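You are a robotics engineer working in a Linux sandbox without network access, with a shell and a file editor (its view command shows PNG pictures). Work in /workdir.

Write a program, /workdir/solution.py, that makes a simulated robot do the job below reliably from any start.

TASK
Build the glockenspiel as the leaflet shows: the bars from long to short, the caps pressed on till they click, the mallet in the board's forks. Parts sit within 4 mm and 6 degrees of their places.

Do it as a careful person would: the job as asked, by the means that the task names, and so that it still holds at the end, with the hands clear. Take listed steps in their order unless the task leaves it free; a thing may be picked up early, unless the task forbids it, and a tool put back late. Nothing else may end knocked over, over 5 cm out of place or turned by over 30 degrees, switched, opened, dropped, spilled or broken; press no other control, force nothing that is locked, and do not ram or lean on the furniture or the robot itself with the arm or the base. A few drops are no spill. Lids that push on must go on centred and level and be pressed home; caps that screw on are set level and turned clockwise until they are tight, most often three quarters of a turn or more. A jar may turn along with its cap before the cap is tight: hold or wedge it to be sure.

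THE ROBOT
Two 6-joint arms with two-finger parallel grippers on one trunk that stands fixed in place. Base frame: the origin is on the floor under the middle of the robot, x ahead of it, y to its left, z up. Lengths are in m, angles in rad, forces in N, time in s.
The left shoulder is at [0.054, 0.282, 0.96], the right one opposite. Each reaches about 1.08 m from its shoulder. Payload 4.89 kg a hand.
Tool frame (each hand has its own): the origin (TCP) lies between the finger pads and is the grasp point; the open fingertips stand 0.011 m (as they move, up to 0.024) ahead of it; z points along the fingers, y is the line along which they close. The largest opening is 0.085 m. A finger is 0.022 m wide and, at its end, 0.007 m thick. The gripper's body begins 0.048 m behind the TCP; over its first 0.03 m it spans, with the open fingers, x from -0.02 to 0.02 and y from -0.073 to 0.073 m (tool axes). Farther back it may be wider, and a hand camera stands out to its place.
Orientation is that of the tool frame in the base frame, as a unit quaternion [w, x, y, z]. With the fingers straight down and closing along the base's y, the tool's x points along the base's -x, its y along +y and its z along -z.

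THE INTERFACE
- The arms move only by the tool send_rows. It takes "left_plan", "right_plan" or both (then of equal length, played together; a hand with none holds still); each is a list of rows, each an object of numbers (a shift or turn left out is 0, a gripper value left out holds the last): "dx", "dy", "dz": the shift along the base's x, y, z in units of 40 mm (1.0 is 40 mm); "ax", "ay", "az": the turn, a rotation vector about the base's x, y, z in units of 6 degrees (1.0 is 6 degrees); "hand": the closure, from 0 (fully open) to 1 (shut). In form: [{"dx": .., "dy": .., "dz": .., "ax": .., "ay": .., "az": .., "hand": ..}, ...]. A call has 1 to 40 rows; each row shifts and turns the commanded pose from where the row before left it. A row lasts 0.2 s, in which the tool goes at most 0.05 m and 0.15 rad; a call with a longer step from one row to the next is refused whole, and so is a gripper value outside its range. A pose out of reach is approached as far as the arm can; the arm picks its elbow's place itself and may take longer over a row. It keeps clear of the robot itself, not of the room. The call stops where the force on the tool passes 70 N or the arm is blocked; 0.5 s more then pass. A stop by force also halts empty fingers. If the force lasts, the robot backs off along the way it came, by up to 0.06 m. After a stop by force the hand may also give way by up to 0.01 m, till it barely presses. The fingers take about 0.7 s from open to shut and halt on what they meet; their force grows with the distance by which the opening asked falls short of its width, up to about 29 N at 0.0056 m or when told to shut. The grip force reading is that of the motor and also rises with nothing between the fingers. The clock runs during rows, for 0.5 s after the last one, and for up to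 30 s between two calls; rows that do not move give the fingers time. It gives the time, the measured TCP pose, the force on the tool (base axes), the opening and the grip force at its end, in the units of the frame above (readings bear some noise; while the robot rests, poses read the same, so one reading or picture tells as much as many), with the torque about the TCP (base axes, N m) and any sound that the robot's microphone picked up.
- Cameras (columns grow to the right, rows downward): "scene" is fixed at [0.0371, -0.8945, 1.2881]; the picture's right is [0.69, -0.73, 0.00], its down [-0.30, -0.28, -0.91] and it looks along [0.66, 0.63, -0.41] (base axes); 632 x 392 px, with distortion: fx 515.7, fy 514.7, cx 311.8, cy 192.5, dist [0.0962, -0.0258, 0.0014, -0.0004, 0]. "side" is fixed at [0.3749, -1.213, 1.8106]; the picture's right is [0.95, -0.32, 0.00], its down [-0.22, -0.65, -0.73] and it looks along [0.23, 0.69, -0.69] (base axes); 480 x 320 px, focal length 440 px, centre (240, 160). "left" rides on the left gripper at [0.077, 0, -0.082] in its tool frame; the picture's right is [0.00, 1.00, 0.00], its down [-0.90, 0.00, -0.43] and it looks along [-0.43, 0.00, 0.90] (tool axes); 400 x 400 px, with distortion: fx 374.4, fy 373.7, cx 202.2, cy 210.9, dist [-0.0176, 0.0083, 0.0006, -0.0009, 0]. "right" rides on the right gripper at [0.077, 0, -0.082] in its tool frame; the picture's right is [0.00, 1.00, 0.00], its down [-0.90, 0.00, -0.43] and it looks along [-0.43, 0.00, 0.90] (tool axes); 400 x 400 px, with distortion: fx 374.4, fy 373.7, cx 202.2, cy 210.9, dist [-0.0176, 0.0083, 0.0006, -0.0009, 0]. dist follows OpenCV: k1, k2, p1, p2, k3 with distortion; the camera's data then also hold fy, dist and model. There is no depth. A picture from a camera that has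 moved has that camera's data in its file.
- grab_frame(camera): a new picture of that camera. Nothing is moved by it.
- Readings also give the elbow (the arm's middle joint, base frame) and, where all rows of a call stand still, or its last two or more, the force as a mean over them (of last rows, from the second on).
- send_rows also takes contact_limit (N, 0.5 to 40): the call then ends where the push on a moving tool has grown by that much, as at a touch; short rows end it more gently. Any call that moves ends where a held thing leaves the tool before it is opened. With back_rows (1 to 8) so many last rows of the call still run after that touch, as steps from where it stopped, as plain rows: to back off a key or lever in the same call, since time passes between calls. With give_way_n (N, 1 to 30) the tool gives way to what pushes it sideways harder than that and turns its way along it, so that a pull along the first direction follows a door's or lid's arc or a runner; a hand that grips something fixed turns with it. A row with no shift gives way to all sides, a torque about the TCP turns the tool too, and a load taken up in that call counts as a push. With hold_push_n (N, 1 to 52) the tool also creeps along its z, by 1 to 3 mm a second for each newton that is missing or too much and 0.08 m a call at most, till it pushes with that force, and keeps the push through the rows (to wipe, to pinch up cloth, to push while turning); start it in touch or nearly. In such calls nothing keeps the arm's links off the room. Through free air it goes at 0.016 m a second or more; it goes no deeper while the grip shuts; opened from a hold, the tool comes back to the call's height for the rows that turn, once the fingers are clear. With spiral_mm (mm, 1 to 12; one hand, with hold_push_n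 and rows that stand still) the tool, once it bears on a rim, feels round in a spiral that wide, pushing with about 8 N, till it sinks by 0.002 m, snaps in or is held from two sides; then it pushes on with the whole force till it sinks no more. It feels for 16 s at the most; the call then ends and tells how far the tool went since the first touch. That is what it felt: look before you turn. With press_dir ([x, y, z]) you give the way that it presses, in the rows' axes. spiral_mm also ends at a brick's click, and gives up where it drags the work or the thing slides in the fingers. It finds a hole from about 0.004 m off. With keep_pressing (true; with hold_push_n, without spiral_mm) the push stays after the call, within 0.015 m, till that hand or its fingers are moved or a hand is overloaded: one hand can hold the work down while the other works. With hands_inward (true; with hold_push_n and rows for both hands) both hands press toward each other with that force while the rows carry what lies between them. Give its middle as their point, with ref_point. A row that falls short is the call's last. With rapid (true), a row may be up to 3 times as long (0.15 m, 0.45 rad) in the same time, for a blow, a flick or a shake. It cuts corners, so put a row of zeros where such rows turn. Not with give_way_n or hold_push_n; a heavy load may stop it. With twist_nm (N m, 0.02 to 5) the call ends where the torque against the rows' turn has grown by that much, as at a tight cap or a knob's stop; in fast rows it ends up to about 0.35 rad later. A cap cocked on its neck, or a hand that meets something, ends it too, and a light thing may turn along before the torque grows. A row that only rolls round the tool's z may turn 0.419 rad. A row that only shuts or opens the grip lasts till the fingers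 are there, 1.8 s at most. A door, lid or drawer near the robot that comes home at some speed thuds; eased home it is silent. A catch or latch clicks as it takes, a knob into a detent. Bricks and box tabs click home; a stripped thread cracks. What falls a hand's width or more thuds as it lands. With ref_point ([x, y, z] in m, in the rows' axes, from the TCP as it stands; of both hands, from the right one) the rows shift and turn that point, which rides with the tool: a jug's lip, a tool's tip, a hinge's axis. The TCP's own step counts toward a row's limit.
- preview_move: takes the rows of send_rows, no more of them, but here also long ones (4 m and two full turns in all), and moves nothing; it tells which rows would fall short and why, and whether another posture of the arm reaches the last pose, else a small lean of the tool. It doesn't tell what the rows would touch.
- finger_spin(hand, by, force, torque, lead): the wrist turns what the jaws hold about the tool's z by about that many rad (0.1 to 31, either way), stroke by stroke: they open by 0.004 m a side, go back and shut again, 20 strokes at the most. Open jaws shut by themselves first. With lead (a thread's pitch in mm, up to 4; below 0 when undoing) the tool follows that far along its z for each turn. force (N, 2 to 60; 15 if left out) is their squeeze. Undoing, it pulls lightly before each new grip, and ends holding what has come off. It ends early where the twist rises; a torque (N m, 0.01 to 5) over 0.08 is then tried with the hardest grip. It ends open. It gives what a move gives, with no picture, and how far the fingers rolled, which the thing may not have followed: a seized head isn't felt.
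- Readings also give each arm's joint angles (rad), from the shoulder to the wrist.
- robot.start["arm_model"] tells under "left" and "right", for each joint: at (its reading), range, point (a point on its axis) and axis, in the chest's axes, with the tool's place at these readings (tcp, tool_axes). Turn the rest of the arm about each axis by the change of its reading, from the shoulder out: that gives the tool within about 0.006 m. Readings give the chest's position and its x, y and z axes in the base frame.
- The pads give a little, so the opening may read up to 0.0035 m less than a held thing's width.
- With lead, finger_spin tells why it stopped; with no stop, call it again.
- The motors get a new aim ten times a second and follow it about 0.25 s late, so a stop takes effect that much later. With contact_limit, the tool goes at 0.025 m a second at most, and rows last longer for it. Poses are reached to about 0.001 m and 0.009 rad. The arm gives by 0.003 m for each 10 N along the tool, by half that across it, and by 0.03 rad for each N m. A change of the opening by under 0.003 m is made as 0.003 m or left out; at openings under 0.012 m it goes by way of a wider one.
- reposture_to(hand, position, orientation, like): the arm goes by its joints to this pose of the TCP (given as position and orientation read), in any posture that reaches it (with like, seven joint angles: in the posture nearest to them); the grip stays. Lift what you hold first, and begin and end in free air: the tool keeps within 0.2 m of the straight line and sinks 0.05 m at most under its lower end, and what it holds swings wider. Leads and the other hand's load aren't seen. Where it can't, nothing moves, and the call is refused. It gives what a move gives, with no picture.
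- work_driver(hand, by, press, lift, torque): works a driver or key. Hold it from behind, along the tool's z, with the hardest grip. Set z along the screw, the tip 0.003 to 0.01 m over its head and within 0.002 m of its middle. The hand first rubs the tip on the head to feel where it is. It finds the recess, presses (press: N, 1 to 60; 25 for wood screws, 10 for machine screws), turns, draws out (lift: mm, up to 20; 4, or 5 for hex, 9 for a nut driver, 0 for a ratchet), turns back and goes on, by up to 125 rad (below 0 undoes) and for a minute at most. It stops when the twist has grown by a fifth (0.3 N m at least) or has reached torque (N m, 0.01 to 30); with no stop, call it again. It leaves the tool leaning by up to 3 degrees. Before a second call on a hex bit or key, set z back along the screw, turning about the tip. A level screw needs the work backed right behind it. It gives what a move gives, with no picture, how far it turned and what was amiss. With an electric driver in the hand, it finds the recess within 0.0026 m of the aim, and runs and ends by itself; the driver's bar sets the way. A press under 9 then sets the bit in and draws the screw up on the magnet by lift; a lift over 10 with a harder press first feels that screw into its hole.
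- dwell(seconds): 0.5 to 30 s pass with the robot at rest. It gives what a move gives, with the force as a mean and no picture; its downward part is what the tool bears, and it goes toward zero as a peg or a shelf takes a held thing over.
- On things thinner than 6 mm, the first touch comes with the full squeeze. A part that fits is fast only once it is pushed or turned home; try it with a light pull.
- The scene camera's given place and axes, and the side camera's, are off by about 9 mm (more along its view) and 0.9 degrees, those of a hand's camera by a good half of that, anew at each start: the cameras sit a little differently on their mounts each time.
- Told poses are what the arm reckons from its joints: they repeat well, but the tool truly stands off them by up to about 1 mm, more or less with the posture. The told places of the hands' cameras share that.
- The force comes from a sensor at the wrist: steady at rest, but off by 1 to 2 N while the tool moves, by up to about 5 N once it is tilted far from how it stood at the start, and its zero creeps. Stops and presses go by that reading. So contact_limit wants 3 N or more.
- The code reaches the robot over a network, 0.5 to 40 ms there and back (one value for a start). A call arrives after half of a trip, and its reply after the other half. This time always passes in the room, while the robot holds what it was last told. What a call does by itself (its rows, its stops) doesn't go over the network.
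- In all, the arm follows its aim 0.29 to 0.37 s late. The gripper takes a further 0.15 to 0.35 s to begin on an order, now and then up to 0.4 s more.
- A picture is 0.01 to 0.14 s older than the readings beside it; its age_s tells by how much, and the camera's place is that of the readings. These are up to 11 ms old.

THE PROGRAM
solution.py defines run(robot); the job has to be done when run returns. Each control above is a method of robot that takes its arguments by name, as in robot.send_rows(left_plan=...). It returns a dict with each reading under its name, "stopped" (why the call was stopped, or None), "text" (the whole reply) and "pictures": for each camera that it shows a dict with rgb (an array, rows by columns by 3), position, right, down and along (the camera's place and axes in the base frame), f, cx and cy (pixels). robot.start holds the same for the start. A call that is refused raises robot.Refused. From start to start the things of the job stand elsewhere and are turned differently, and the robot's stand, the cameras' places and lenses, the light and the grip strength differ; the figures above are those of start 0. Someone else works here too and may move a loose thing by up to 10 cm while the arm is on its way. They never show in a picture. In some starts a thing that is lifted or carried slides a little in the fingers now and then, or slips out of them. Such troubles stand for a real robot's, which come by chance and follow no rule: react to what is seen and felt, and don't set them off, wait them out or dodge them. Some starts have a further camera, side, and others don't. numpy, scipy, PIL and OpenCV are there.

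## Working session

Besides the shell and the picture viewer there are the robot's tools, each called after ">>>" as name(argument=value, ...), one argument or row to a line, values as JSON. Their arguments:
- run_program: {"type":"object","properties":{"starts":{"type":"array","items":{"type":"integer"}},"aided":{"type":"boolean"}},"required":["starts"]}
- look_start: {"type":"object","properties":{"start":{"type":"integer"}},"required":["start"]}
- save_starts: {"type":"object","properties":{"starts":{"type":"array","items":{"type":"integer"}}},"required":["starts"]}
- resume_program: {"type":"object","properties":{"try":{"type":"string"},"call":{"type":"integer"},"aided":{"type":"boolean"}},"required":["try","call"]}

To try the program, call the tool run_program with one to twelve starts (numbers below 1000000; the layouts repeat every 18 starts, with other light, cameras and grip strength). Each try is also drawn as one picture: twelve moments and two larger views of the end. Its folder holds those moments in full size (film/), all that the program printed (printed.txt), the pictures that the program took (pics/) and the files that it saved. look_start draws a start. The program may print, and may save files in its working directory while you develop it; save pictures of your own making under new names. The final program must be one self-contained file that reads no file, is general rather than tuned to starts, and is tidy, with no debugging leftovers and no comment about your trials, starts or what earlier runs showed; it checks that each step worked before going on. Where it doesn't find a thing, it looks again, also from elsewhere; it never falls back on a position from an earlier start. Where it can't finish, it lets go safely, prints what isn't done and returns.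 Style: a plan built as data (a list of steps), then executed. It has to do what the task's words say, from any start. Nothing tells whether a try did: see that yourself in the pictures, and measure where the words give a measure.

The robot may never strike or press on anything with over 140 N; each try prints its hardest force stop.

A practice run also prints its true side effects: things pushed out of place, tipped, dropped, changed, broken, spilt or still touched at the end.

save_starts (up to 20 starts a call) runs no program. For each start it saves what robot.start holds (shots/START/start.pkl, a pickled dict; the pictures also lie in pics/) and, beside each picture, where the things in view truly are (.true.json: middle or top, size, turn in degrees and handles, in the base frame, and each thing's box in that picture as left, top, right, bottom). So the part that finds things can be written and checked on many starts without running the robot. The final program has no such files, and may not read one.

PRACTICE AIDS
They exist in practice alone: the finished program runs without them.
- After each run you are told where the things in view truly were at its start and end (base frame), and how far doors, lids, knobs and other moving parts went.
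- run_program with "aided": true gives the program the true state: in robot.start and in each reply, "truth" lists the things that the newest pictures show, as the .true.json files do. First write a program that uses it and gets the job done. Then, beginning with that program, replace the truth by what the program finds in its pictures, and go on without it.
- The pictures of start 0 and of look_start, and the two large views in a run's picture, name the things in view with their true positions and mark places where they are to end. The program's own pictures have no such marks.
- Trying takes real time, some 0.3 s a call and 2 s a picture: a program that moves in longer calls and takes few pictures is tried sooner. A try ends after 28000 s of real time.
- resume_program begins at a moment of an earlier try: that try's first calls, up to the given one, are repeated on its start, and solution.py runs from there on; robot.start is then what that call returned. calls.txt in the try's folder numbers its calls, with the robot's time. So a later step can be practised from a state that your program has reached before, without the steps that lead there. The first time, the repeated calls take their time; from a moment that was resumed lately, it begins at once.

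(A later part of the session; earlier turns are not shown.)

```bash
cd /workdir && cat src/c_vision.py src/d_finding.py
```

```text
# ---------------------------------------------------------------- pictures

# Hue (degrees), its half range, and the saturations over which a pixel comes to count as that colour.
COLOURS = {
    "red": (-2, 13, 0.25, 0.45), "orange": (22, 9, 0.45, 0.62), "yellow": (54, 13, 0.12, 0.28),
    "green": (130, 28, 0.18, 0.32), "teal": (180, 18, 0.2, 0.38), "blue": (222, 16, 0.28, 0.45),
    "purple": (273, 18, 0.18, 0.32), "pink": (318, 29, 0.07, 0.17), "wood": (36, 19, 0.12, 0.27),
}
PALE_COLOURS = ("yellow", "pink")  # overexposure washes these out


def ramp(values, low, high):
    return np.clip((values - low) / (high - low), 0, 1)


def grey_balance(pictures):
    """Channel gains that make the greyish parts of these pictures grey."""
    pixels = np.vstack([picture["rgb"][::3, ::3].reshape(-1, 3) for picture in pictures]).astype(np.float32)
    pixels = pixels[(pixels.min(1) > 50) & (pixels.max(1) < 245)]
    gains = np.ones(3, np.float32)
    for limit in (0.25, 0.15, 0.1):
        scaled = pixels * gains
        grey = pixels[np.ptp(scaled, axis=1) < limit * scaled.max(1)]
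        if len(grey):
            middle = np.median(grey / grey.mean(1, keepdims=True), axis=0)
            gains = 1 / middle
    return gains


@dataclass
class Camera:
    """What is learnt about a camera: its true pose relative to the told one, and its colour cast."""
    offset: np.ndarray = field(default_factory=pose)
    gains: np.ndarray = field(default_factory=lambda: np.ones(3, np.float32))


class View:
    """A picture. `free` masks the pixels that nothing close to the lens hides."""

    def __init__(self, picture, camera):
        self.picture, self.camera = picture, camera
        self.told = told_pose(picture)
        self.focal = np.array([picture["f"], picture.get("fy", picture["f"])])
        self.middle = np.array([picture["cx"], picture["cy"]])
        self.dist = picture.get("dist", np.zeros(5))
        self.free = np.ones(picture["rgb"].shape[:2], np.float32)
        self.cues = {}

    @property
    def pose(self):
        return self.told @ self.camera.offset

    @property
    def eye(self):
        return self.pose[:3, 3]

    def project(self, points):
        """Pixels of points in the base frame; far outside the picture for those not ahead of the lens."""
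        local = apply(inverse(self.pose), points)
        flat = np.clip(local[..., :2] / np.maximum(local[..., 2:], 1e-4), -1.2, 1.2)
        x, y = flat[..., 0], flat[..., 1]
        k1, k2, p1, p2, k3 = self.dist
        r2 = x * x + y * y
        radial = 1 + r2 * (k1 + r2 * (k2 + r2 * k3))
        bent = np.stack([x * radial + 2 * p1 * x * y + p2 * (r2 + 2 * x * x),
                         y * radial + p1 * (r2 + 2 * y * y) + 2 * p2 * x * y], -1)
        return bent * self.focal + self.middle

    def rays(self, pixels):
        """Directions in the base frame along which these pixels look."""
        flat = (pixels - self.middle) / self.focal
        flat /= 1 + self.dist[0] * np.sum(flat ** 2, axis=1, keepdims=True)
        return unit(np.c_[flat, np.ones(len(flat))]) @ self.pose[:3, :3].T

    def behind(self, room):
        """This view, less the pixels that these boxes hide."""
        rows, columns = self.free.shape
        pixels = np.stack(np.meshgrid(np.arange(0.5, columns, 2), np.arange(0.5, rows, 2)), -1)
        mask = hidden(self.eye + self.rays(pixels.reshape(-1, 2)), self.eye, room).reshape(pixels.shape[:2])
        view = copy(self)
        view.free = self.free * (1 - cv2.resize(cv2.dilate(np.uint8(mask), np.ones((3, 3))), (columns, rows)))
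        return view

    @cached_property
    def rgb(self):
        return np.float32(self.picture["rgb"]) / 255 * self.camera.gains

    @cached_property
    def linear(self):
        """The picture in linear light, in which blurred edges keep their places."""
        return self.rgb ** 2.2

    @cached_property
    def hsv(self):
        levelled = np.minimum(self.rgb, self.camera.gains.min())  # what is overexposed has no colour cast
        return cv2.split(cv2.cvtColor(cv2.GaussianBlur(levelled, (0, 0), 0.7), cv2.COLOR_RGB2HSV))

    @cached_property
    def gradient(self):
        """How fast the logarithm of each colour changes, along the rows and the columns."""
        image = np.log(cv2.GaussianBlur(self.rgb, (0, 0), 0.9) + 0.05)
        return [cv2.Sobel(image, -1, *order) / 8 for order in ((1, 0), (0, 1))]

    def cue(self, name):
        """An image that is higher inside an edge of this kind than outside it."""
        if name not in self.cues:
            hue, saturation, value = self.hsv
            if name in COLOURS:
                middle, half, low, high = COLOURS[name]
                if name in PALE_COLOURS:
                    saturation = saturation * (1 + 1.5 * ramp(value / self.camera.gains.min(), 0.97, 1))
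                off = np.abs((hue - middle + 180) % 360 - 180)
                image = ramp(half - off, -4, 4) * ramp(saturation, low, high) * ramp(value, 0.04, 0.1)
            elif name.startswith("not "):
                image = 1 - self.cue(name[4:])
            elif name.startswith("thin "):
                red, green, _ = cv2.split(np.log(cv2.GaussianBlur(self.rgb, (0, 0), 0.7) + 0.05))
                tinge = red - green if name == "thin red" else green - red
                ridge = cv2.morphologyEx(tinge, cv2.MORPH_TOPHAT, np.ones((7, 7)))
                image = np.maximum(self.cue(name[5:]), ramp(ridge, 0.03, 0.13))
            elif name == "warm":  # wood is lighter than the table, so what is overexposed counts too
                red, _, blue = cv2.split(cv2.GaussianBlur(self.rgb, (0, 0), 0.7) + 0.02)
                glare = ramp(cv2.dilate(red, np.ones((3, 3))) / self.camera.gains[0], 0.87, 0.97)
                image = np.maximum(2.5 * np.log(red / blue), 1.8 * glare - 1)
            elif name == "sheen":
                image = ramp(self.linear.min(2) / np.clip(np.median(self.linear), 0.02, 0.33), 0.4, 0.8)
            elif name == "black":
                shade = value / (cv2.medianBlur(np.uint8(np.clip(value, 0, 1) * 255), 61) / 255 + 0.01)
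                image = ramp(-shade, -0.8, -0.3) * ramp(-saturation * shade, -0.27, -0.17)
            else:
                image = -1.5 * np.log(value + 0.04)
            self.cues[name] = image.astype(np.float32)
        return self.cues[name]


def told_pose(picture):
    matrix = pose(picture["position"])
    matrix[:3, :3] = Rotation.from_matrix(np.array([picture[k] for k in ("right", "down", "along")]).T).as_matrix()
    return matrix


def sample(image, pixels):
    """The image's values at a two-dimensional array of pixels; 0 outside it."""
    return cv2.remap(image, pixels.astype(np.float32), None, cv2.INTER_LINEAR)


# ---------------------------------------------------------------- fitting outlines to pictures

def find_edges(view, pixels, normals, cue, reach):
    """How far out along each normal the edge lies (pixels), whether one is there, and whether it could be seen."""
    steps = np.arange(-reach - 2, reach + 2.01, 0.5)
    track = pixels[:, None] + steps[None, :, None] * normals[:, None]
    sideways = normals[:, None, ::-1] * (1, -1)

    def profile(image):
        return sum(sample(image, track + k * sideways) for k in (-1, 0, 1)) / 3

    colour, inside, clear = profile(view.linear), profile(view.cue(cue)), sample(view.free, track) > 0.99
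    change = np.linalg.norm(colour[:, 2:] - colour[:, :-2], axis=2)
    strength = change[:, 3:-3]
    contrast, drop = 3.5 * strength / (colour.mean(2)[:, 4:-4] + 0.02), inside[:, 1:-7] - inside[:, 7:-1]
    if cue == "any":
        drop = contrast
    elif cue in COLOURS and reach <= 5:  # the edge stays where a sheen washes the colour out or the ground shares it
        own = np.maximum(inside, profile(view.cue("sheen")))[:, 1:-7]
        drop = np.maximum(drop, own * np.minimum(contrast, 0.6))
    steps = steps[4:-4]
    usable = clear[:, :-8] & clear[:, 8:]
    score = usable * np.clip(drop, 0, 1) * strength ** 0.3 * np.exp(-0.5 * (steps / reach) ** 2)
    rows, best = np.arange(len(pixels)), score.argmax(1)
    around = np.arange(-2, 3)
    weights = change[rows[:, None], best[:, None] + 3 + around] ** 3 + 1e-9
    offset = steps[best] + 0.5 * weights @ around / weights.sum(1)
    visible = usable[:, len(steps) // 2]
    return offset, visible & (drop[rows, best] > 0.25) & (score[rows, best] > 0), visible


@dataclass
class Sighting:
    """The edges of one outline that were found in one view."""
    points: np.ndarray
    normals: np.ndarray
    pixels: np.ndarray
    weights: np.ndarray
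    visible: float

    def misses(self, view, frame):
        return np.sum((self.pixels - view.project(apply(frame, self.points))) * self.normals, axis=1)

    def hits(self, view, frame):
        """The weights of the edges that lie on the outline, within about a pixel or half a millimetre."""
        half_mm = 0.5 * MM * view.focal[0] / np.linalg.norm(apply(frame, self.points) - view.eye, axis=1)
        return self.weights[np.abs(self.misses(view, frame)) < np.maximum(1.2, half_mm)]

    def slopes(self, view, frame):
        """How the outline moves across its edges with small moves of the part and of the camera."""
        places = apply(frame, self.points)
        at = view.project(places)
        slope = np.stack([np.sum((view.project(places + 1e-5 * axis) - at) * self.normals, axis=1)
                          for axis in np.eye(3)], axis=1) / 1e-5
        by_part, by_camera = slope @ frame[:3, :3], -slope @ view.pose[:3, :3]
        return (np.c_[by_part, np.cross(self.points, by_part)],
                np.c_[by_camera, np.cross(apply(inverse(view.pose), places), by_camera)])


def sight(view, outline, frame, reach):
    """Seek the outline's edges within `reach` pixels; those with no cue of their own only from close by."""
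    eye = apply(inverse(frame), view.eye)
    by_cue = {}
    for shape in outline:
        for *edge, cue in shape.edges(eye):
            if len(edge[0]) and (cue != "any" or reach <= 5):
                by_cue.setdefault(cue, []).append(edge)
    found, visible_weight = [(np.zeros((0, 3)), np.zeros((0, 2)), np.zeros((0, 2)), np.zeros(0))], 0
    for cue, edges in by_cue.items():
        points, directions, outwards = (np.vstack(column) for column in zip(*edges))
        pixels = view.project(apply(frame, points))
        along = view.project(apply(frame, points + 1e-4 * directions)) - pixels
        outward = view.project(apply(frame, points + 1e-4 * outwards)) - pixels
        normals = unit(along)[:, ::-1] * (1, -1)
        normals *= np.sign(np.sum(normals * outward, axis=1))[:, None]
        offset, there, visible = find_edges(view, pixels, normals, cue, reach)
        weights = np.minimum(1, np.linalg.norm(along, axis=1) * EDGE_STEP / 1e-4 / 5)
        found.append([column[there] for column in (points, normals, pixels + offset[:, None] * normals, weights)])
        visible_weight += weights[visible].sum()
    return Sighting(*(np.concatenate(column) for column in zip(*found)), visible_weight)


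def slack(shift, turn):
    """How far a pose may be off along and about its own axes (one standard deviation; mm and degrees)."""
    return np.r_[mm(*shift), np.multiply(turn, DEG)]


def difference(guess, actual):
    between = inverse(guess) @ actual
    return np.r_[between[:3, 3], turn_of(between)]


@dataclass(eq=False)
class Fit:
    """An outline whose pose is to be measured in some views. With a parent, the guess is in the parent's frame."""
    outline: list
    guess: np.ndarray
    slack: np.ndarray
    views: list
    parent: "Fit" = None
    pose: np.ndarray = None
    count: int = 0
    found: float = 0.0
    visible: float = 0.0

    @property
    def expected(self):
        return self.parent.pose @ self.guess if self.parent else self.guess

    @property
    def off(self):
        return difference(self.expected, self.pose)

    @property
    def support(self):
        """The share of the visible outline along which an edge was found."""
        return self.found / max(1e-9, self.visible)

    def good(self, support=0.72, count=15):
        return self.support >= support and self.count >= count


def in_frame(frame):
    """The matrix that tells a small shift and turn in the axes of this frame."""
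    back = inverse(frame)
    return np.block([[back[:3, :3], np.cross(back[:3, 3], back[:3, :3].T).T], [np.zeros((3, 3)), back[:3, :3]]])


FIXED_SLACK = np.full(6, 1e-6)
CAMERA_SLACK = slack((5, 5, 5), (0.6, 0.6, 0.6))


def solve(fits, reaches=(8, 5, 3, 2), camera=None):
    """Fit the poses, and with them the camera's offset if a camera is given, by robust least squares."""
    size = 6 * len(fits) + 6
    columns = dict(zip([*fits, None], np.arange(size).reshape(-1, 6)))

    def add(misses, weights, slopes):
        chosen, slope = np.concatenate([columns[fit] for fit in slopes]), np.hstack(list(slopes.values()))
        normal[np.ix_(chosen, chosen)] += slope.T @ (slope * weights[:, None])
        pull[chosen] += slope.T @ (weights * misses)

    for fit in fits:
        fit.pose = fit.expected if fit.pose is None else fit.pose
        fit.count = fit.found = fit.visible = 0
    for reach in reaches:
        seen = [(fit, view, sight(view, fit.outline, fit.pose, reach)) for fit in fits for view in fit.views]
        for scale in (reach, reach / 2, reach / 3):
            normal, pull = np.zeros((size, size)), np.zeros(size)
            if camera:
                add(-difference(np.eye(4), camera.offset), CAMERA_SLACK ** -2, {None: np.eye(6)})
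            else:
                add(np.zeros(6), np.full(6, 1e18), {None: np.eye(6)})
            for fit in fits:
                by_parent = {fit.parent: -in_frame(fit.guess)} if fit.parent else {}
                add(-fit.off, fit.slack ** -2, {fit: np.eye(6), **by_parent})
            for fit, view, sighting in seen:
                if len(sighting.points):
                    misses = sighting.misses(view, fit.pose)
                    add(misses, sighting.weights / (1 + (misses / scale) ** 2) ** 2,
                        dict(zip((fit, None), sighting.slopes(view, fit.pose))))
            steps = np.linalg.solve(normal, pull).reshape(-1, 2, 3)
            for fit, step in zip(fits, steps):
                fit.pose = fit.pose @ pose(*step)
            if camera:
                camera.offset = camera.offset @ pose(*steps[-1])
    for fit, view, sighting in seen:
        hits = sighting.hits(view, fit.pose)
        fit.count += len(hits)
        fit.found += hits.sum()
        fit.visible += sighting.visible
    return fits


def measure(outline, guess, spread, views, reaches=(8, 5, 3, 2)):
    return solve([Fit(outline, guess, spread, views)], reaches)[0]


# ---------------------------------------------------------------- finding parts

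def top_view(views, cue, centre, reach, cell):
    """A level grid round `centre`, and the cue on it as the views show it; near views count most."""
    ticks = np.arange(-reach, reach, cell)
    grid = centre + np.stack([*np.meshgrid(ticks, ticks), np.zeros((len(ticks),) * 2)], -1)
    total, weight = np.zeros((2, *grid.shape[:2]), np.float32)
    for view in views:
        pixels = view.project(grid)
        share = sample(view.free, pixels) / np.sum((grid - view.eye) ** 2, axis=-1) ** 3
        total += share * sample(view.cue(cue), pixels)
        weight += share
    return grid, total / np.maximum(weight, 1e-3)


def stencil(patch, yaw, cell):
    """Weights that take the mean over a rim round a patch from the mean over the patch."""
    rim = max(6 * MM, patch.width / 12)
    count = int(np.hypot(patch.length / 2 + rim, patch.width / 2 + rim) / cell) + 2
    x, y = np.meshgrid(*[np.arange(-count, count + 1) * cell] * 2)
    along, across = x * np.cos(yaw) + y * np.sin(yaw), y * np.cos(yaw) - x * np.sin(yaw)
    if patch.length == patch.width:
        beyond = np.hypot(x, y) - patch.width / 2
    else:
        beyond = np.maximum(np.abs(along) - patch.length / 2, np.abs(across) - patch.width / 2)
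    inner, outer = ramp(-beyond, -cell / 2, cell / 2), (beyond > rim / 3) * (beyond < rim * 4 / 3)
    return np.float32(inner / inner.sum() - outer / outer.sum())


def spot(patch, views, centre, reach, most=3, least=None):
    """The poses round `centre`, at its height, at which the patch shows best in the views."""
    cell = np.clip(reach / 230, 1.5 * MM, 3 * MM) if patch.width < 0.1 else 4 * MM
    grid, image = top_view(views, patch.colour, centre + patch.height * UP, reach, cell)
    best, best_yaw = np.full(image.shape, -1, np.float32), np.zeros(image.shape)
    for yaw in np.arange(0, np.pi, 4 * DEG) if patch.length > patch.width else [0.0]:
        score = cv2.filter2D(image, -1, stencil(patch, yaw, cell), borderType=cv2.BORDER_CONSTANT)
        best_yaw[score > best] = yaw
        best = np.maximum(best, score)
    poses = []
    while len(poses) < most and best.max() > (least or patch.least):
        peak = np.unravel_index(best.argmax(), best.shape)
        poses.append(level(grid[peak] - patch.height * UP, best_yaw[peak]))
        best[apart(grid, grid[peak]) < max(patch.width, patch.length / 4)] = -1
    return poses


def match(outline, frame, views, barred):
    """Score (0 to 1) and pose for that level shift of a cap's outline which lays it best on edges of any kind.

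    The views may disagree by a millimetre or two. The `barred` shifts lead to other caps.
    """
    ticks = np.arange(-14, 14.1, 0.5) * MM
    shifts = np.stack([*np.meshgrid(ticks, ticks), np.zeros((len(ticks),) * 2)], -1)
    total, count = np.zeros(shifts.shape[:2], np.float32), 0
    for view in views:
        score = np.zeros_like(total)
        eye = apply(inverse(frame), view.eye)
        for points, directions, _, _ in (edge for shape in outline for edge in shape.edges(eye)):
            if len(points):
                places = apply(frame, points)
                pixels = view.project(places + shifts.reshape(-1, 1, 3))
                along = unit(view.project(apply(frame, points + 1e-4 * directions)) - view.project(places))
                by_x, by_y = (sample(image, pixels) for image in view.gradient)
                across, lengthwise = (np.linalg.norm(by_x * x[:, None] + by_y * y[:, None], axis=2)
                                      for x, y in ((along[:, 1], -along[:, 0]), along.T))
                score += ramp(across - 1.5 * lengthwise, 0, 0.08).sum(1).reshape(score.shape)
                count += len(points)
        total += cv2.blur(cv2.dilate(score, cv2.getStructuringElement(cv2.MORPH_ELLIPSE, (9, 9))), (3, 3))
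    for shift in barred:
        total[apart(shifts, shift) < CAPS_APART] = 0
    return total.max() / max(count, 45), shifted(frame, shifts[total >= 0.99 * total.max()].mean(0))


def showing(views, place, most=3):
    """The nearest of the views that have this place in their picture, or nearly; all from one camera."""
    def off_middle(view):
        return np.abs(view.project(place) - view.middle)

    views = [view for view in views if np.all(off_middle(view) < 1.1 * view.middle)]
    views.sort(key=lambda view: np.linalg.norm(view.eye - place) + off_middle(view).max() / 3000)
    return [view for view in views if view.camera is views[0].camera][:most]


def aim_stick(fit, swing, tilt=0.0, bias=0.0):
    """Swing and tilt a mallet's fit about its ball, by up to so much, to where the stick's two flanks show best.

    The whole swing costs the share `bias` of its score. A ball with no stick to be seen loses its support.
    """
    turns = [(0, pitch, yaw) for yaw in np.arange(-swing, swing, DEG / 4)
             for pitch in np.arange(-tilt, tilt + 1e-6, DEG / 2)]
    ball, ahead = apply(fit.pose, BALL), Rotation.from_rotvec(turns).apply((1, 0, 0))[:, None] @ fit.pose[:3, :3].T
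    axis = ball - np.arange(14, 192, 3)[:, None] * MM * ahead
    score = np.zeros(len(turns))
    for view in fit.views:
        aside = unit(np.cross(ahead, view.eye - ball))
        step = max(0.5 * MM, np.linalg.norm(view.eye - ball) / view.focal[0])
        image = np.log(cv2.GaussianBlur(view.rgb, (0, 0), 0.6) + 0.03)
        contrast = 1.0
        for side in (-1, 1):
            inner, outer = (sample(image, view.project(axis + side * (STICK_RADIUS + out) * aside))
                            for out in (-step, step))
            contrast *= np.sqrt(np.minimum(np.linalg.norm(cv2.blur(outer - inner, (7, 1)), axis=2), 0.4))
        wood_or_glare = np.maximum(view.cue("wood"), ramp(view.rgb.min(2), 0.8, 0.9))
        score += np.mean(sample(wood_or_glare * view.free, view.project(axis)) * contrast, axis=1) / len(fit.views)
    best = np.argmax(score * (1 - bias * np.linalg.norm(turns, axis=1) / swing))
    fit.pose = fit.pose @ pose(BALL, turns[best]) @ pose(-BALL)
    fit.found *= ramp(score[best], 0.02, 0.08)


def seek_holes(fit, bar):
    """A bar with no hole to be seen loses some of its support: it may be a strip of wood."""
    if not measure(bar.outline[1:], fit.pose, FIXED_SLACK, fit.views, (2,)).good(0.4, 6):
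        fit.found *= 0.7


def shows_letter(bar_pose, view):
    """Tells whether a bar has its white letter up, or else so much glare that none could be seen."""
    grid = mm(*[[(x, y, BAR_TOP) for x in np.arange(-9, 9.1, 0.5)] for y in np.arange(-7, 7.1, 0.5)])
    white = sample(view.rgb.min(2), view.project(apply(bar_pose, grid)))
    strokes = cv2.morphologyEx(np.log(white + 0.05), cv2.MORPH_TOPHAT, np.ones((9, 9)))
    return np.percentile(strokes, 92) > 0.16 or np.median(white) > 0.7


def tint(cap_pose, views):
    """How much colour the views show where a cap's middle would be; a cap has next to none."""
    ring = apply(cap_pose, CAP_MIDDLE) + arc(0, 3 * MM, "dark")[0]
    return np.median([sample(view.hsv[1], view.project(ring)[None]) for view in views])


def hole_end(cap_pose, views):
    """A cap's pose with its hole at the right end, going by the end that the views show better."""
    def facings(frame):
        return [max(1e-9, -unit(apply(inverse(frame), view.eye))[2] - 0.25) for view in views]

    def darkness(radius):
        ring = apply(shown, arc(0, radius, "dark")[0])
        shades = [sample(view.cue("dark"), view.project(ring)[None]).mean() for view in views]
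        return np.average(shades, weights=facings(shown))

    other, shown = sorted((cap_pose, tipped(cap_pose, np.pi)), key=lambda frame: sum(facings(frame)))
    return shown if darkness(MM) - darkness(3.8 * MM) > 0.3 else other


def forks_ahead(board, views):
    """The board's pose, turned half round if its forks are on the other side."""
    def roughness(frame):
        places = apply(frame, mm(*[[(x + dx, FORK_Y + dy, BOARD_TOP) for dx, dy in product(range(-11, 12), repeat=2)]
                                   for x in (-FORK_X, FORK_X)]))
        values = []
        for view in views:
            pixels = view.project(places)
            clear = sample(view.free, pixels).min(1) > 0.5
            values += list(sample(view.cue("dark"), pixels).std(1)[clear])
        return np.median(values) if values else 0.0

    return max((turned(board, turn) for turn in HALF_TURNS), key=roughness)


def standing_points(first, second):
    """Places of the marks that two views have in common."""
    sift = cv2.SIFT_create(contrastThreshold=0.02)
    images = [cv2.resize(view.picture["rgb"], None, fx=2, fy=2, interpolation=cv2.INTER_CUBIC)
              for view in (first, second)]
    marks = [sift.detectAndCompute(image, None) for image in images]
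    if min(len(points) for points, _ in marks) < 10:
        return np.zeros((0, 3))
    pairs = [(a.queryIdx, a.trainIdx) for a, b in cv2.BFMatcher().knnMatch(marks[0][1], marks[1][1], k=2)
             if a.distance < 0.75 * b.distance]
    rays = [view.rays(np.array([points[pair[k]].pt for pair in pairs]).reshape(-1, 2) / 2 - 0.25)
            for k, (view, (points, _)) in enumerate(zip((first, second), marks))]
    across, base = np.cross(*rays), second.eye - first.eye
    depth = np.sum(np.cross(base, rays[1]) * across, axis=1) / np.sum(across ** 2, axis=1)
    sound = (np.abs(unit(across) @ base) < 3 * MM) & (depth > 0.2) & (depth < 1.0)
    return (first.eye + depth[:, None] * rays[0])[sound]


def leaflet_room(points, table):
    """The room of the sheet on which most of these points lie, down to the table."""
    points = points[points[:, 2] > table + 30 * MM]
    if len(points) < 20:
        return []
    triples = points[np.random.default_rng(0).integers(len(points), size=(200, 3))]
    normals = unit(np.cross(triples[:, 1] - triples[:, 0], triples[:, 2] - triples[:, 0]))
    near = np.abs(np.einsum("tpk,tk->tp", points - triples[:, :1], normals)) < 5 * MM
    sheet = points[near[(near.sum(1) * normals.any(1)).argmax()]]
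    normal = np.linalg.svd(sheet - sheet.mean(0), full_matrices=False)[2][2]
    normal *= -np.sign(normal @ (sheet.mean(0) * (1, 1, 0)))
    across = unit(np.cross(UP, normal))
    frame = pose(sheet.mean(0))
    frame[:3, :3] = np.c_[across, np.cross(normal, across), normal]
    low, high = (np.percentile(apply(inverse(frame), sheet), share, axis=0) for share in (0.5, 99.5))
    foot = (table - frame[2, 3]) / frame[2, 1]
    margin = 20 * MM
    return [(frame, np.array([(low[0] - margin, high[0] + margin), (foot - 0.05, high[1] + margin), (-0.1, 2 * MM)]))]
```

```bash
cd /workdir && cat src/e_arms.py dev.py retrack.py edit.py build.py d_drop4.py d_log.py tplan.py tstock.py mkresume.py
```

```text
# ---------------------------------------------------------------- the arms

ROW_SHIFT, ROW_TURN, CALL_ROWS = 40 * MM, 6 * DEG, 40
FLANGE, WRIST_SIDE, WRIST_AHEAD = 0.242, 0.134, 0.1
LEAST_STRETCH, MOST_STRETCH, MOST_ROLL = 0.18, 0.808, 160 * DEG
USUAL_TABLE = 0.72  # only where the search begins: each arm measures the table's height for itself


class Trouble(Exception):
    """Something went wrong that another try may mend."""


def between(start, end, share):
    """The pose this share of the way from one pose to another."""
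    matrix = pose(turn=share * turn_of(end @ inverse(start))) @ start
    matrix[:3, 3] = start[:3, 3] + share * (end - start)[:3, 3]
    return matrix


def rows_between(start, end, pace):
    """Rows that lead straight from one pose to another; at pace 1 they are as long as is still smooth."""
    shift, turn = (end - start)[:3, 3] / ROW_SHIFT, turn_of(end @ inverse(start)) / ROW_TURN
    count = int(max(np.linalg.norm(shift), np.linalg.norm(turn) / 1.25) / pace) + 1
    return [dict(zip(("dx", "dy", "dz", "ax", "ay", "az"), (np.r_[shift, turn] / count).tolist()))] * count


class Arm:
    """One arm with its gripper and camera."""

    def __init__(self, robot, side):
        self.robot, self.side, self.reading = robot, side, robot.start
        self.sign = 1 if side == "left" else -1
        self.base = np.add(robot.start["chest position"], robot.start["arm_model"][side]["point"][0])
        self.camera, self.table = Camera(), USUAL_TABLE
        self.snapped = self.bumped = False
        self.misses = []  # tool poses at which a part wasn't got
        self.mount = inverse(self.tool) @ told_pose(robot.start["pictures"][side])

    def read(self, name):
        return self.reading[f"{self.side}_{name}"]

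    @property
    def tool(self):
        return pose(self.read("position"), Rotation.from_quat(np.roll(self.read("orientation"), -1)).as_rotvec())

    @property
    def opening(self):
        return self.read("width")

    @property
    def burden(self):
        return -self.read("contact_force")[2]

    def posture(self, tool):
        """How far the arm is stretched, and its wrist rolled, with the tool at this pose."""
        wrist = tool[:3, 3] - FLANGE * tool[:3, 2] - self.base
        swing = np.arctan2(wrist[1], wrist[0]) + self.sign * np.arcsin(min(1, WRIST_SIDE / np.hypot(*wrist[:2])))
        link = unit(np.cross(tool[:3, 2], heading(swing + np.pi / 2)))
        forearm_end = wrist - WRIST_AHEAD * link
        stretch = np.hypot(forearm_end @ heading(swing), forearm_end[2])
        return stretch, np.arctan2(link @ tool[:3, 1], -link @ tool[:3, 0])

    def reaches(self, tool):
        stretch, roll = self.posture(tool)
        return LEAST_STRETCH < stretch < MOST_STRETCH and abs(roll) < MOST_ROLL

    def bearing(self, place):
        return np.arctan2(*(place - self.base)[1::-1])

    def send(self, rows, **options):
        """Play the rows; tells why they were stopped, if they were."""
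        for first in range(0, len(rows), CALL_ROWS):
            plan = {f"{self.side}_plan": rows[first:first + CALL_ROWS]}
            self.reading = self.robot.send_rows(**plan, **options)
            self.snapped |= any(sound in str(self.reading.get("heard")) for sound in ("snap", "click"))
            if self.reading["stopped"]:
                self.bumped |= "passed its limit" in self.reading["stopped"]
                return self.reading["stopped"]
        return None

    def move(self, *poses, pace=1.0, opening=None, **options):
        """Go straight from pose to pose, setting the opening on the way if one is given; after a bump, by feel."""
        if self.bumped:
            options.setdefault("contact_limit", 15.0)
        rows = [row for leg in zip((self.tool, *poses), poses) for row in rows_between(*leg, pace)]
        if opening is not None:
            rows[0] = {**rows[0], "hand": 1 - opening / FULL_OPENING}
        return self.send(rows, **options)

    def grip(self, opening):
        self.send([{"hand": 1 - opening / FULL_OPENING}])

    def look(self):
        picture = self.robot.grab_frame(camera=self.side)["pictures"][self.side]
        return View(picture, self.camera).behind([(self.tool, box) for box in finger_boxes(self.opening)])

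    def settle(self, target, points):
        """Go to the target, and anew from above till these points of the tool's frame are right over their places."""
        self.move(target, pace=0.4)
        for _ in range(5):
            if apart(apply(self.tool, points), apply(target, points)).max() < 0.45 * MM:
                return
            aim = between(self.tool, target, 0.7)
            self.move(raised(aim, 8 * MM) @ pose(turn=np.array([0.7, 0.7, 1.2]) * DEG), aim, pace=0.12)

    def parking(self, swing):
        """A pose close to the arm's base and high up, in this direction or farther out."""
        swing = self.sign * max(self.sign * swing, 5 * DEG)
        return shifted(stance(swing), self.base + 0.38 * heading(swing) + 0.17 * UP)

    def viewpoint(self, target, distance, yaw, lean, cant=0.0):
        """The tool pose at which the camera has the target in the clear middle of its picture."""
        tool = stance(yaw, lean, cant)
        return shifted(tool, target - apply(tool @ self.mount, (0, -0.08 * distance, distance)))
import zlib,glob,pickle,json,os,sys
import numpy as np,cv2
exec(compile(''.join(open(f).read() for f in sorted(glob.glob('/workdir/src/*.py'))),'joined','exec'))
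MOUNT=np.eye(4); MOUNT[:3,:3]=Rotation.from_matrix(np.array([[0,1,0],[-0.903,0,-0.43],[-0.43,0,0.903]]).T).as_matrix(); MOUNT[:3,3]=[0.077,0,-0.082]
def mkview(d,cam,w=0.085): return View(d,cam).behind([(told_pose(d)@inverse(MOUNT),b) for b in finger_boxes(w)])
def draw(view,items,sc=3,mask=False,reach=2,crop=None):
    im=cv2.resize(np.ascontiguousarray(view.picture['rgb']),None,fx=sc,fy=sc,interpolation=cv2.INTER_CUBIC)
    f=lambda p:tuple(int(round(x)) for x in np.clip((p+0.5)*sc-0.5,-5000,5000))
    fr=view.free
    if mask:
        cs,_=cv2.findContours(cv2.resize((fr<0.5).astype(np.uint8),None,fx=sc,fy=sc,interpolation=cv2.INTER_NEAREST),cv2.RETR_LIST,cv2.CHAIN_APPROX_SIMPLE); cv2.drawContours(im,cs,-1,(0,255,255),1)
    for ol,fp in items:
        eye=apply(inverse(fp),view.eye)
        for s in ol:
            for P,T,N,c in s.edges(eye):
                for a,b in zip(view.project(apply(fp,P-T*0.0005)),view.project(apply(fp,P+T*0.0005))): cv2.line(im,f(a),f(b),(0,255,0),1)
        if reach:
            for p in sight(view,ol,fp,reach).pixels: cv2.circle(im,f(p),1,(255,0,255),-1)
    if crop is not None:
        x0,y0,x1,y1=[int(c*sc) for c in crop]; im=im[y0:y1,x0:x1]
    return im
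def save(ims,cols,out='/workdir/v/a.png'):
    h=max(i.shape[0] for i in ims);w=max(i.shape[1] for i in ims)
    W=np.zeros((h*((len(ims)+cols-1)//cols),w*cols,3),np.uint8)
    for k,i in enumerate(ims): W[(k//cols)*h:(k//cols)*h+i.shape[0],(k%cols)*w:(k%cols)*w+i.shape[1]]=i
    cv2.imwrite(out,W[...,::-1])
def fmt(T): return '(%.1f %.1f %.1f | yaw %.2f tilt %.2f)'%(*(T[:3,3]*1000),np.degrees(yaw_of(T)),np.degrees(tilt_of(T)))
def fd(d): return '(%.2f %.2f %.2f | %.2f %.2f %.2f)'%(*(d[:3]*1000),*np.degrees(d[3:]))

def deser(o): return [globals()[n](**{k:(deser(v) if k=='outline' else list(zip(*v)) if k=='hiders' else v) for k,v in d.items()}) for n,d in o]
class Run:
    def __init__(s,name):
        s.dir=sorted(glob.glob('/workdir/runs/%s*'%name))[0]; s.start,s.rec=pickle.load(open(s.dir+'/rec.pkl','rb'))
        s.fits=pickle.load(open(s.dir+'/fits.pkl','rb')) if os.path.exists(s.dir+'/fits.pkl') else []
        ps=sorted([f for f in glob.glob(s.dir+'/pics/*.png') if not os.path.basename(f).startswith('000_')],key=lambda f:int(os.path.basename(f).split('_')[0]))
        gs=[i+1 for i,c in enumerate(s.rec) if c[2]['pictures']]; s.png=dict(zip(gs,ps[-len(gs):]))
    def reply(s,n):
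        r=dict(s.rec[n-1][2]); r['pictures']={c:dict(p,rgb=cv2.imread(s.png[n])[...,::-1].copy()) for c,p in r['pictures'].items()}; return r
    def pic(s,n): return list(s.reply(n)['pictures'].values())[0]
    def fit(s,n,who=None,k=-1):
        d=[f for f in s.fits if f['n']==n and (who is None or f['who']==who)][k]; return s.mk(d)
    def mk(s,d,ol=True):
        vs=[]
        for c,off,g,fr in d['views']:
            v=View(s.pic(c),Camera(off,g)); v.free=np.unpackbits(np.frombuffer(zlib.decompress(fr),np.uint8))[:v.free.size].reshape(v.free.shape).astype(np.float32); vs.append(v)
        f=Fit(deser(d['outline']) if ol else None,d['guess'],d['slack'],vs,None,d['pose'],d['count'],d['count'],d['count']/max(d['sup'],1e-3))
        f.kids=[(deser(o),p) for o,p in d.get('kids',[])]; return f
class Fake:
    Refused=KeyError
    def __init__(s,run): s.run=run; s.n=0; s.start=run.start
    def __getattr__(s,name):
        def call(**k):
            s.n+=1
            if s.n>len(s.run.rec) or s.run.rec[s.n-1][0]!=name: raise StopIteration('replay diverged at %d'%s.n)
            return s.run.reply(s.n)
        return call
@dataclass
class Disc:
    centre: tuple
    radius: float
    cue: str = "dark"
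    def edges(self, eye): yield arc(np.array(self.centre), self.radius, self.cue)
from dev import *
class FR:
    def __init__(s,st): s.start=st
def bench_at(R,n):
    """bench in the state of the step in which call n lies"""
    S=pickle.load(open(R.dir+'/states.pkl','rb')); st=max((s for s in S.values() if s['n']<n),key=lambda s:s['n'])
    b=Bench(FR(R.start))
    for p,(po,fi,cl,ra,*_) in zip([b.board]+b.parts,st['parts']): p.pose,p.fitted,p.clicked,p.rack_pose=po,fi,cl,ra
    for a,(off,g,t,base,m) in zip(b.arms,st['arms']): a.camera.offset,a.camera.gains,a.table=off,g,t
    b.leaflet=st['leaflet']; b.stands=st['stands']; return b
def prepared(R,d):
    b=bench_at(R,d['n']); f=R.mk(d,False); side=[k for k in R.rec[d['n']-1][2]['pictures']]
    b.busy=b.arms[0 if side==['left'] else 1]
    b.board.pose=d['guess']
    for p,(o,po) in zip(b.parts,d['kids']): p.pose,p.fitted=po,True
    return b,f.views
def _p(f): return '/workdir/src/'+f+('' if f.endswith('.py') else '.py')
def sub(f,a,b,n=1):
    s=open(_p(f)).read(); assert a in s,(f,a); open(_p(f),'w').write(s.replace(a,b,n))
def cut(f,a,b,new):
    s=open(_p(f)).read(); i=s.index(a); j=s.index(b,i) if b else len(s); open(_p(f),'w').write(s[:i]+new+s[j:])
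import glob,sys
s=''.join(open(f).read() for f in sorted(glob.glob('/workdir/src/*.py')))
for f in sys.argv[1:]: s+='\n\n'+open(f).read()
open('/workdir/solution.py','w').write(s)
# parts are let go on purpose, while moving, somewhere on their way
_DONE={}; _RNG=[]; _ODDS=dict(rail=0.9,bar=0.4,cap=0.3,mallet=0.9)
_al=Builder.align
def _align(s):
    g=s.grasp; b=s.bench; arm=g.arm
    if not _RNG: _RNG.append(np.random.default_rng(int(abs(b.board.pose[0,3]*1e7))))
    rng=_RNG[0]; n=_DONE.get(g.part.name,0); _DONE[g.part.name]=n+1
    if n or rng.random()>_ODDS[g.part.kind]: return _al(s)
    start=b.aloft(arm.tool,g.load); arm.move(start,pace=0.5)
    goal=b.aloft(s.seat(50*MM)@inverse(g.held),g.load); rows=rows_between(arm.tool,goal,CARRYING_PACE)
    k=int(np.clip(round(len(rows)*rng.uniform(-0.1,0.9)),0,len(rows)-1))
    rows=[dict(r) for r in rows[:k+4]]; rows[k]['hand']=1-(g.width+0.005)/FULL_OPENING
    arm.send(rows); _l('DROP #%d'%_N[0],g.part.name,_f(g.pose))
    arm.grip(0.0); raise Trouble('(let go)')
Builder.align=_align
# ---- dev recorder
import zlib as _zl, pickle as _pk, time as _tm, traceback as _tb, sys as _sys
_LOG=open('log.txt','w'); _REC=[]; _N=[0]; _VIEWS=[]; _WATCH=set(); _SEEN={}
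def _l(*a): print(*a,file=_LOG,flush=True)
def _f(T): return '(%.1f %.1f %.1f|y%.1f t%.1f)'%(*(T[:3,3]*1000),np.degrees(yaw_of(T)),np.degrees(tilt_of(T)))
def _d(d): return '(%.2f %.2f %.2f|%.2f %.2f %.2f)'%(*(d[:3]*1000),*np.degrees(d[3:]))
def _who():
    f=_sys._getframe(2)
    while f.f_code.co_name in('send','move','grip'): f=f.f_back
    return f.f_code.co_name
class _Rec:
    def __init__(s,r): s._r=r; s.start=r.start; s.Refused=r.Refused
    def __getattr__(s,n):
        def call(**k):
            r=getattr(s._r,n)(**k); _N[0]+=1
            for c,p in (r.get('pictures') or {}).items(): p['call']=_N[0]
            q=dict(r); q['pictures']={c:{a:b for a,b in p.items() if a!='rgb'} for c,p in (r.get('pictures') or {}).items()}
            _REC.append((n,k,q))
            for t in (r.get('truth') or []):
                if any(w in t['name'].replace('felted ','') for w in _WATCH) and _SEEN.get(t['name'])!=(t['centre'],t['tilt']) and (t['name']!='pin cap' or t['tilt']>5):
                    _SEEN[t['name']]=(t['centre'],t['tilt']); _l('   truth #%d'%_N[0],t['name'],t['centre'],'yaw',t['yaw'],'tilt',t['tilt'])
            if n!='grab_frame' and n!='preview_move':
                h='left' if 'left_plan' in k or k.get('hand')=='left' else 'right'; rows=k.get(h+'_plan',[])
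                o={a:b for a,b in k.items() if 'plan' not in a}
                ex={a:b for a,b in r.items() if not a.startswith(("left_","right_","chest")) and "joints allow" not in a and "stopped" not in a and a not in('text','pictures','stopped','time_s','truth')}
                _l('   #%d %s %s n%d'%(_N[0],_who(),h[0],len(rows)),o or '','t%.0f'%r['time_s'],np.round(np.array(r[h+'_position'])*1000,1),'F',r[h+'_contact_force'],'w%.1f'%(r[h+'_width']*1000),(r['stopped'] or '').split('): ')[-1][:30],str(ex or '')[:200],('TEXT '+r['text'][:60]+' .. '+r['text'][-150:]).replace(chr(10),'|') if 'hold_push_n' in k and 'VERB' in globals() else '')
            return r
        return call
def _ser(o): return [(type(x).__name__,{k:(_ser(v) if k=='outline' else _pack(v) if k=='hiders' else v) for k,v in x.__dict__.items()}) for x in o]
def _pack(h): return (np.float32([a for a,b in h]),np.float32([b for a,b in h]))
_solve=solve
def solve(fits,*a,**k):
    _solve(fits,*a,**k); fr=_sys._getframe(1)
    while fr.f_code.co_name in('measure','measure_loose','fit_among_others','<listcomp>','<genexpr>'): fr=fr.f_back
    who=fr.f_code.co_name; p=fr.f_locals.get('part') or fr.f_locals.get('cap'); f=fits[0]; name=getattr(p,'name','')
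    if who not in('candidates','examine') or f.support>0.55: _VIEWS.append(dict(who='track' if who=='measure_built' else who,n=_N[0],name=name,outline=_ser(f.outline),guess=f.guess,pose=f.pose,slack=f.slack,sup=f.support,count=f.count,kids=[(_ser(g.outline),g.pose) for g in fits[1:]],views=[(v.picture.get('call'),v.camera.offset,v.camera.gains,_zl.compress(np.packbits(v.free>0.5).tobytes())) for v in f.views]))
    calls=[v.picture.get('call') for v in f.views]
    if who=='measure_built':
        _l('  track',len(fits),calls,_f(f.pose),'d',_d(f.off),'sup %.2f'%(sum(g.found for g in fits)/max(1,sum(g.visible for g in fits))))
        for q,g in fr.f_locals['fits'].items():
            if q in fr.f_locals['doubted']: _l('  seated',q.name,calls,_d(g.off),'sup %.2f n%d'%(g.support,g.count))
    elif who not in('candidates','examine') or f.support>0.55: _l('  fit',who,name,calls,_f(f.pose),'d',_d(f.off),'sup %.2f n%d'%(f.support,f.count))
    if len(a)>1: _l('  camera',_d(difference(np.eye(4),a[1].offset)),a[1].gains)
    return fits
_pg=plan_grasp
def plan_grasp(part,*a,**k):
    t=_tm.process_time(); g=_pg(part,*a,**k)
    if g is None: _l('plan',part.name,'NONE',_f(part.pose))
    else:
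        T=inverse(g.held); _l('plan',part.name,_f(part.pose),g.arm.side,'lean %.0f cant %.0f'%(np.degrees(np.arcsin(-T[2,0])),np.degrees(np.arcsin(T[2,1]))),'x %.0f open %.0f turns %.0f %.0f'%(T[0,3]*1000,g.opening*1000,np.degrees(g.pick_turn),np.degrees(g.seat_turn)),'%.1fs'%(_tm.process_time()-t))
    return g
_ti=Trouble.__init__
def _tinit(s,*a): _l('TROUBLE #%d'%_N[0],*a); _ti(s,*a)
Trouble.__init__=_tinit
_STATES={}; _co=carry_out
def carry_out(step,builder):
    b=builder.bench
    _STATES[step.words]=dict(n=_N[0],parts=[(p.pose,p.fitted,False,p.rack_pose,p.handled) for p in [b.board]+b.parts],arms=[(a.camera.offset,a.camera.gains,a.table,a.base,a.mount) for a in b.arms],leaflet=b.leaflet,stands=list(b.stands),busy=b.arms.index(b.busy) if b.busy else None)
    _l('STEP',step.words,'after #%d'%_N[0]); return _co(step,builder)
_run=run
def run(robot):
    t=_tm.time()
    w=_Rec(robot)
    try: _run(w)
    except BaseException: _l(_tb.format_exc()); print(_tb.format_exc()[-400:])
    finally:
        st=dict(w.start)
        _pk.dump((st,_REC),open('rec.pkl','wb')); _pk.dump(_VIEWS,open('fits.pkl','wb')); _pk.dump(_STATES,open('states.pkl','wb')); _l('real %.0f cpu %.0f'%(_tm.time()-t,_tm.process_time()))

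_pt=plan_turning
def plan_turning(part,*a,**k):
    t=_tm.process_time(); g=_pt(part,*a,**k)
    if g is None: _l('turning NONE',part.name,_f(part.pose),len(a[0]),'%.1fs'%(_tm.process_time()-t)); return None
    T=part.pose@inverse(g.held)
    _l('turning',part.name,_f(part.pose),np.round(part.pose[:3,2],2),g.arm.side,'pick',_f(T),'drop',_f(g.path[0]),_f(g.path[-1]),'->',_f(g.path[0]@g.held),'%.1fs'%(_tm.process_time()-t)); return g
_sl=shows_letter
def shows_letter(*a):
    r=_sl(*a); _l('letter #%d'%_N[0],r); return r
_he=hole_end
def hole_end(p,v):
    q=_he(p,v); _l('hole_end',_f(q),np.round(q[:3,2],2)); return q

_ex=Bench.examine; _ma=match; _SC=[]
def match(*a):
    r=_ma(*a); _SC.append(r[0]); return r
def _examine(b,cap):
    _SC.clear(); p=cap.pose; r=_ex(b,cap); _l('examined #%d'%_N[0],_f(p),'%.2f'%max(_SC+[0]),r); return r
Bench.examine=_examine
_wo=way_out
def way_out(m,r):
    s=_wo(m,r); _l('way_out',np.round(m*1000),np.round(s*1000)); return s
from dev import *
from alltruth import truth
class FR:
    def __init__(s,n): s.start=pickle.load(open(f'/workdir/shots/{n}/start.pkl','rb'))
def bench_of(n):
    b=Bench(FR(n)); T=truth(n); caps=iter(b.caps)
    for t in T:
        nm=t['name'].replace('felted ','').replace('glockenspiel ',''); yaw=np.radians(t['yaw'])
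        if nm=='board': b.board.pose=level((*t['centre'][:2],0.72),yaw)
        elif nm=='pin cap':
            c=next(caps,None)
            if c: c.pose=level((*t['centre'][:2],0.72))
        else:
            p=[p for p in b.parts if p.name==nm]
            if not p: continue
            p=p[0]; p.pose=level((*t['centre'][:2],0.72+p.rests[0]),yaw+(np.pi/2 if p.kind=='bar' else 0)); p.rack_pose=p.pose
    return b
def desc(g,goal):
    if g is None: return 'NONE'
    T=inverse(g.held); s1=g.arm.posture(raised(turned(g.part.pose,g.pick_turn)@T,.03)); s2=g.arm.posture(raised(turned(goal,g.seat_turn)@T,.03))
    return '%s L%.0f C%.0f x%.0f s%.0f/%.0f r%.0f/%.0f'%(g.arm.side[0],np.degrees(np.arcsin(-T[2,0])),np.degrees(np.arcsin(T[2,1])),T[0,3]*1000,s1[0]*1000,s2[0]*1000,np.degrees(s1[1]),np.degrees(s2[1]))+(' away' if g.part.kind=='mallet' and T[0,0]<0 else '')
if __name__=='__main__':
  kinds=sys.argv[1].split(',')
  for n in map(int,sys.argv[2:] or range(18)):
    b=bench_of(n); out=[]
    for p in b.parts:
        goal=b.goal(p)
        if p.kind in kinds and p.pose is not None: out.append(p.name.split()[0]+' '+desc(plan_grasp(p,goal,b.arms,b.room(without=p)),goal))
        p.pose,p.fitted=goal,True
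    print(n,' | '.join(out))
# replay take_stock on recorded views: python3 tstock.py RUN[:k] ...
from retrack import *
from alltruth import truth
import time
def stock_views(R,b,k):
    ds=[d for d in R.fits if d['who']=='track' and len(d['views'])==4 and not any(0 for _ in ())]
    # a take_stock is a track with >=3 views directly after a long series of pictures
    out=[]
    L=open(R.dir+'/log.txt').read().split('\n')
    import re
    for d in R.fits:
        if d['who']!='track': continue
        n=d['n']; m=n; calls=[]
        while m>0:
            name,kw,r=R.rec[m-1]
            if name=='grab_frame': calls.append(m)
            elif any(f['n']==m for f in R.fits): break
            if name=='grab_frame' and m!=n and any(f['n']==m for f in R.fits): calls.pop(); break
            m-=1
        if len(calls)>=9: out.append((n,sorted(calls)))
    return out
def views_of(R,b,calls):
    vs=[]
    for c in calls:
        side=list(R.rec[c-1][2]['pictures'])[0]
        if side=='scene': continue
        vs.append(mkview(R.pic(c),b.arms[side=='right'].camera))
    return vs
if __name__=='__main__':
  for a in sys.argv[1:]:
    name,k=(a.split(':')+['0'])[:2]; R=Run(name); S=stock_views(R,None,0); n,calls=S[int(k)]
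    b=bench_at(R,n); b.busy=b.arms[0]
    if int(k)==0: calls=calls[-12:]
    vs=views_of(R,b,calls)
    for p in b.parts:
        if p.fitted and p.pose is None: p.pose=b.goal(p)
    b.tour=lambda arm,looks,c,vs=vs,b=b: vs if arm is b.arms[0] else []
    t=time.process_time(); b.take_stock(); t=time.process_time()-t
    T=[x for x in truth(int(R.dir.split('start')[-1])%18) if x['name']=='pin cap']
    out=[]
    for c in b.caps:
        if c.fitted: continue
        if c.pose is None: out.append('None'); continue
        e=min(apart(apply(c.pose,CAP_MIDDLE),np.array(x['centre'])) for x in T)*1000
        out.append("%.0f,%.0f"%tuple(c.pose[:2,3]*1000)+("" if tilt_of(c.pose)<.1 and abs(c.pose[2,3]-.72)<.004 else fmt(c.pose)))
    print([fmt(r.pose) for r in b.rails if r.pose is not None and not r.fitted])
    print(a,len(S),n,len(vs),'%.1fs'%t,'missing',[p.name for p in b.parts if p.pose is None and p.kind!='cap'],' '.join(out))
    for t in truth(int(R.dir.split('start')[-1])%18):
        nm=t['name'].replace('felted ',''); p=[p for p in b.parts if p.name==nm]
        if p and p[0].pose is not None and not p[0].fitted and apart(p[0].pose[:3,3],np.array(t['centre']))>0.006: print('   OFF',nm,t['centre'],fmt(p[0].pose))
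import sys,pickle,glob,os
d=glob.glob('/workdir/runs/%s*'%sys.argv[1])[0]; S=pickle.load(open(d+'/states.pkl','rb'))[sys.argv[2].split('>')[0]]; st,rec=pickle.load(open(d+'/rec.pkl','rb'))
A=pickle.load(open(d+'/states.pkl','rb'))
st=dict(st); st['pictures']={c:{k:v for k,v in p.items() if k!='rgb'} for c,p in st['pictures'].items()}
last=[r for n,k,r in rec[:S['n']] if n!='grab_frame'][-1]
open('/workdir/d_resume.py','w').write("""
_S,_ST,_LAST=_pk.loads(%r)
_mp=make_plan; _bi=Bench.__init__
def _binit(b,robot):
    now=robot.start; robot.start=_ST; _bi(b,robot)
    for p,v in zip([b.board]+b.parts,_S['parts']): p.pose,p.fitted,p.clicked,p.rack_pose,p.handled=(*v,False)[:5]
    for a,v in zip(b.arms,_S['arms']): a.camera.offset,a.camera.gains,a.table,a.base,a.mount=v; a.reading=now if 'left_position' in now else _LAST
    b.leaflet=_S['leaflet']; b.stands=_S.get('stands',[c.pose[:3,3] for c in b.loose_caps if c.pose is not None]); b.busy=None if _S['busy'] is None else b.arms[_S['busy']]
Bench.__init__=_binit
def make_plan(*a):
    P=_mp(*a); W=[s.words for s in P]; k=W.index(%r); return P[k:k+%d]
"""%(pickle.dumps((S,st,last)),sys.argv[2].split('>')[-1],int(sys.argv[3]) if len(sys.argv)>3 else 99))
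os.system('cd /workdir && python3 build.py d_log.py d_resume.py '+' '.join(sys.argv[4:])); print(os.path.basename(d),'call',S['n']+len(open(d+'/calls.txt').read().strip().split(chr(10)))-len(rec))
```

```bash
cd /workdir && ls runs | tail -12 && grep -n "truth.*yellow\|TROUBLE\|DROP\|turning" runs/044_start202*/log.txt | cut -c1-170 | tail -22; grep -n "truth.*orange\|TROUBLE\|DROP\|turning" runs/044_start207*/log.txt | cut -c1-170 | tail -22
```

```text
043_start204
043_start205
043_start206
043_start207
044_start202
044_start203
044_start207
044_start208
044_start209
044_start212
044_start214
044_start225
305:DROP #88 green rail (929.4 -270.0 781.9|y37.4 t0.4)
307:TROUBLE #89 (let go)
511:turning green rail (939.6 -300.3 726.1|y25.4 t90.0) [ 0.43 -0.9   0.  ] right pick (897.6 -361.0 742.2|y-64.6 t172.0) drop (637.0 -364.9 758.7|y-125.9 t115.0) (637.0 
658:DROP #207 yellow bar (762.3 70.1 788.3|y-0.1 t0.6)
660:TROUBLE #208 (let go)
1093:turning yellow bar (758.7 74.1 720.4|y0.3 t1.5) [-0.03  0.    1.  ] right pick (694.7 73.7 745.1|y-179.6 t143.5) drop (711.9 -387.6 848.8|y54.1 t115.0) (643.9 -481.4
2532:TROUBLE #372 the yellow bar is nowhere to be seen
3734:turning yellow bar (751.8 73.3 725.5|y0.4 t0.4) [0.01 0.   1.  ] right pick (688.7 72.9 752.3|y-179.4 t145.4) drop (711.5 -387.8 847.0|y54.1 t115.0) (643.5 -481.6 74
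3739:turning yellow bar (760.2 73.6 720.9|y0.4 t1.1) [-0.01  0.02  1.  ] right pick (696.5 73.6 746.5|y-179.0 t144.3) drop (711.5 -387.8 848.8|y54.1 t115.0) (643.5 -481.6
5585:TROUBLE #654 the yellow bar is nowhere to be seen
7141:TROUBLE #818 the yellow bar is nowhere to be seen
8610:TROUBLE #964 the yellow bar is nowhere to be seen
10412:TROUBLE #1146 the yellow bar is nowhere to be seen
12489:TROUBLE #1322 the yellow bar is nowhere to be seen
225:DROP #67 red rail (881.2 -82.1 782.1|y0.8 t0.5)
227:TROUBLE #68 (let go)
451:DROP #130 green rail (830.6 -142.3 781.9|y1.3 t0.6)
453:TROUBLE #131 (let go)
673:DROP #190 red bar (893.2 96.3 797.1|y-56.5 t0.5)
675:TROUBLE #191 (let go)
940:DROP #275 orange bar (959.8 -18.1 801.3|y-82.7 t0.3)
942:TROUBLE #276 (let go)
1700:TROUBLE #420 the orange bar is nowhere to be seen
2388:TROUBLE #559 the orange bar is nowhere to be seen
2558:TROUBLE #601 the board isn't where it was
2727:TROUBLE #642 the board isn't where it was
2887:TROUBLE #682 the board isn't where it was
3049:TROUBLE #723 the board isn't where it was
3214:TROUBLE #764 the board isn't where it was
3376:TROUBLE #805 the board isn't where it was
3536:TROUBLE #846 the board isn't where it was
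```

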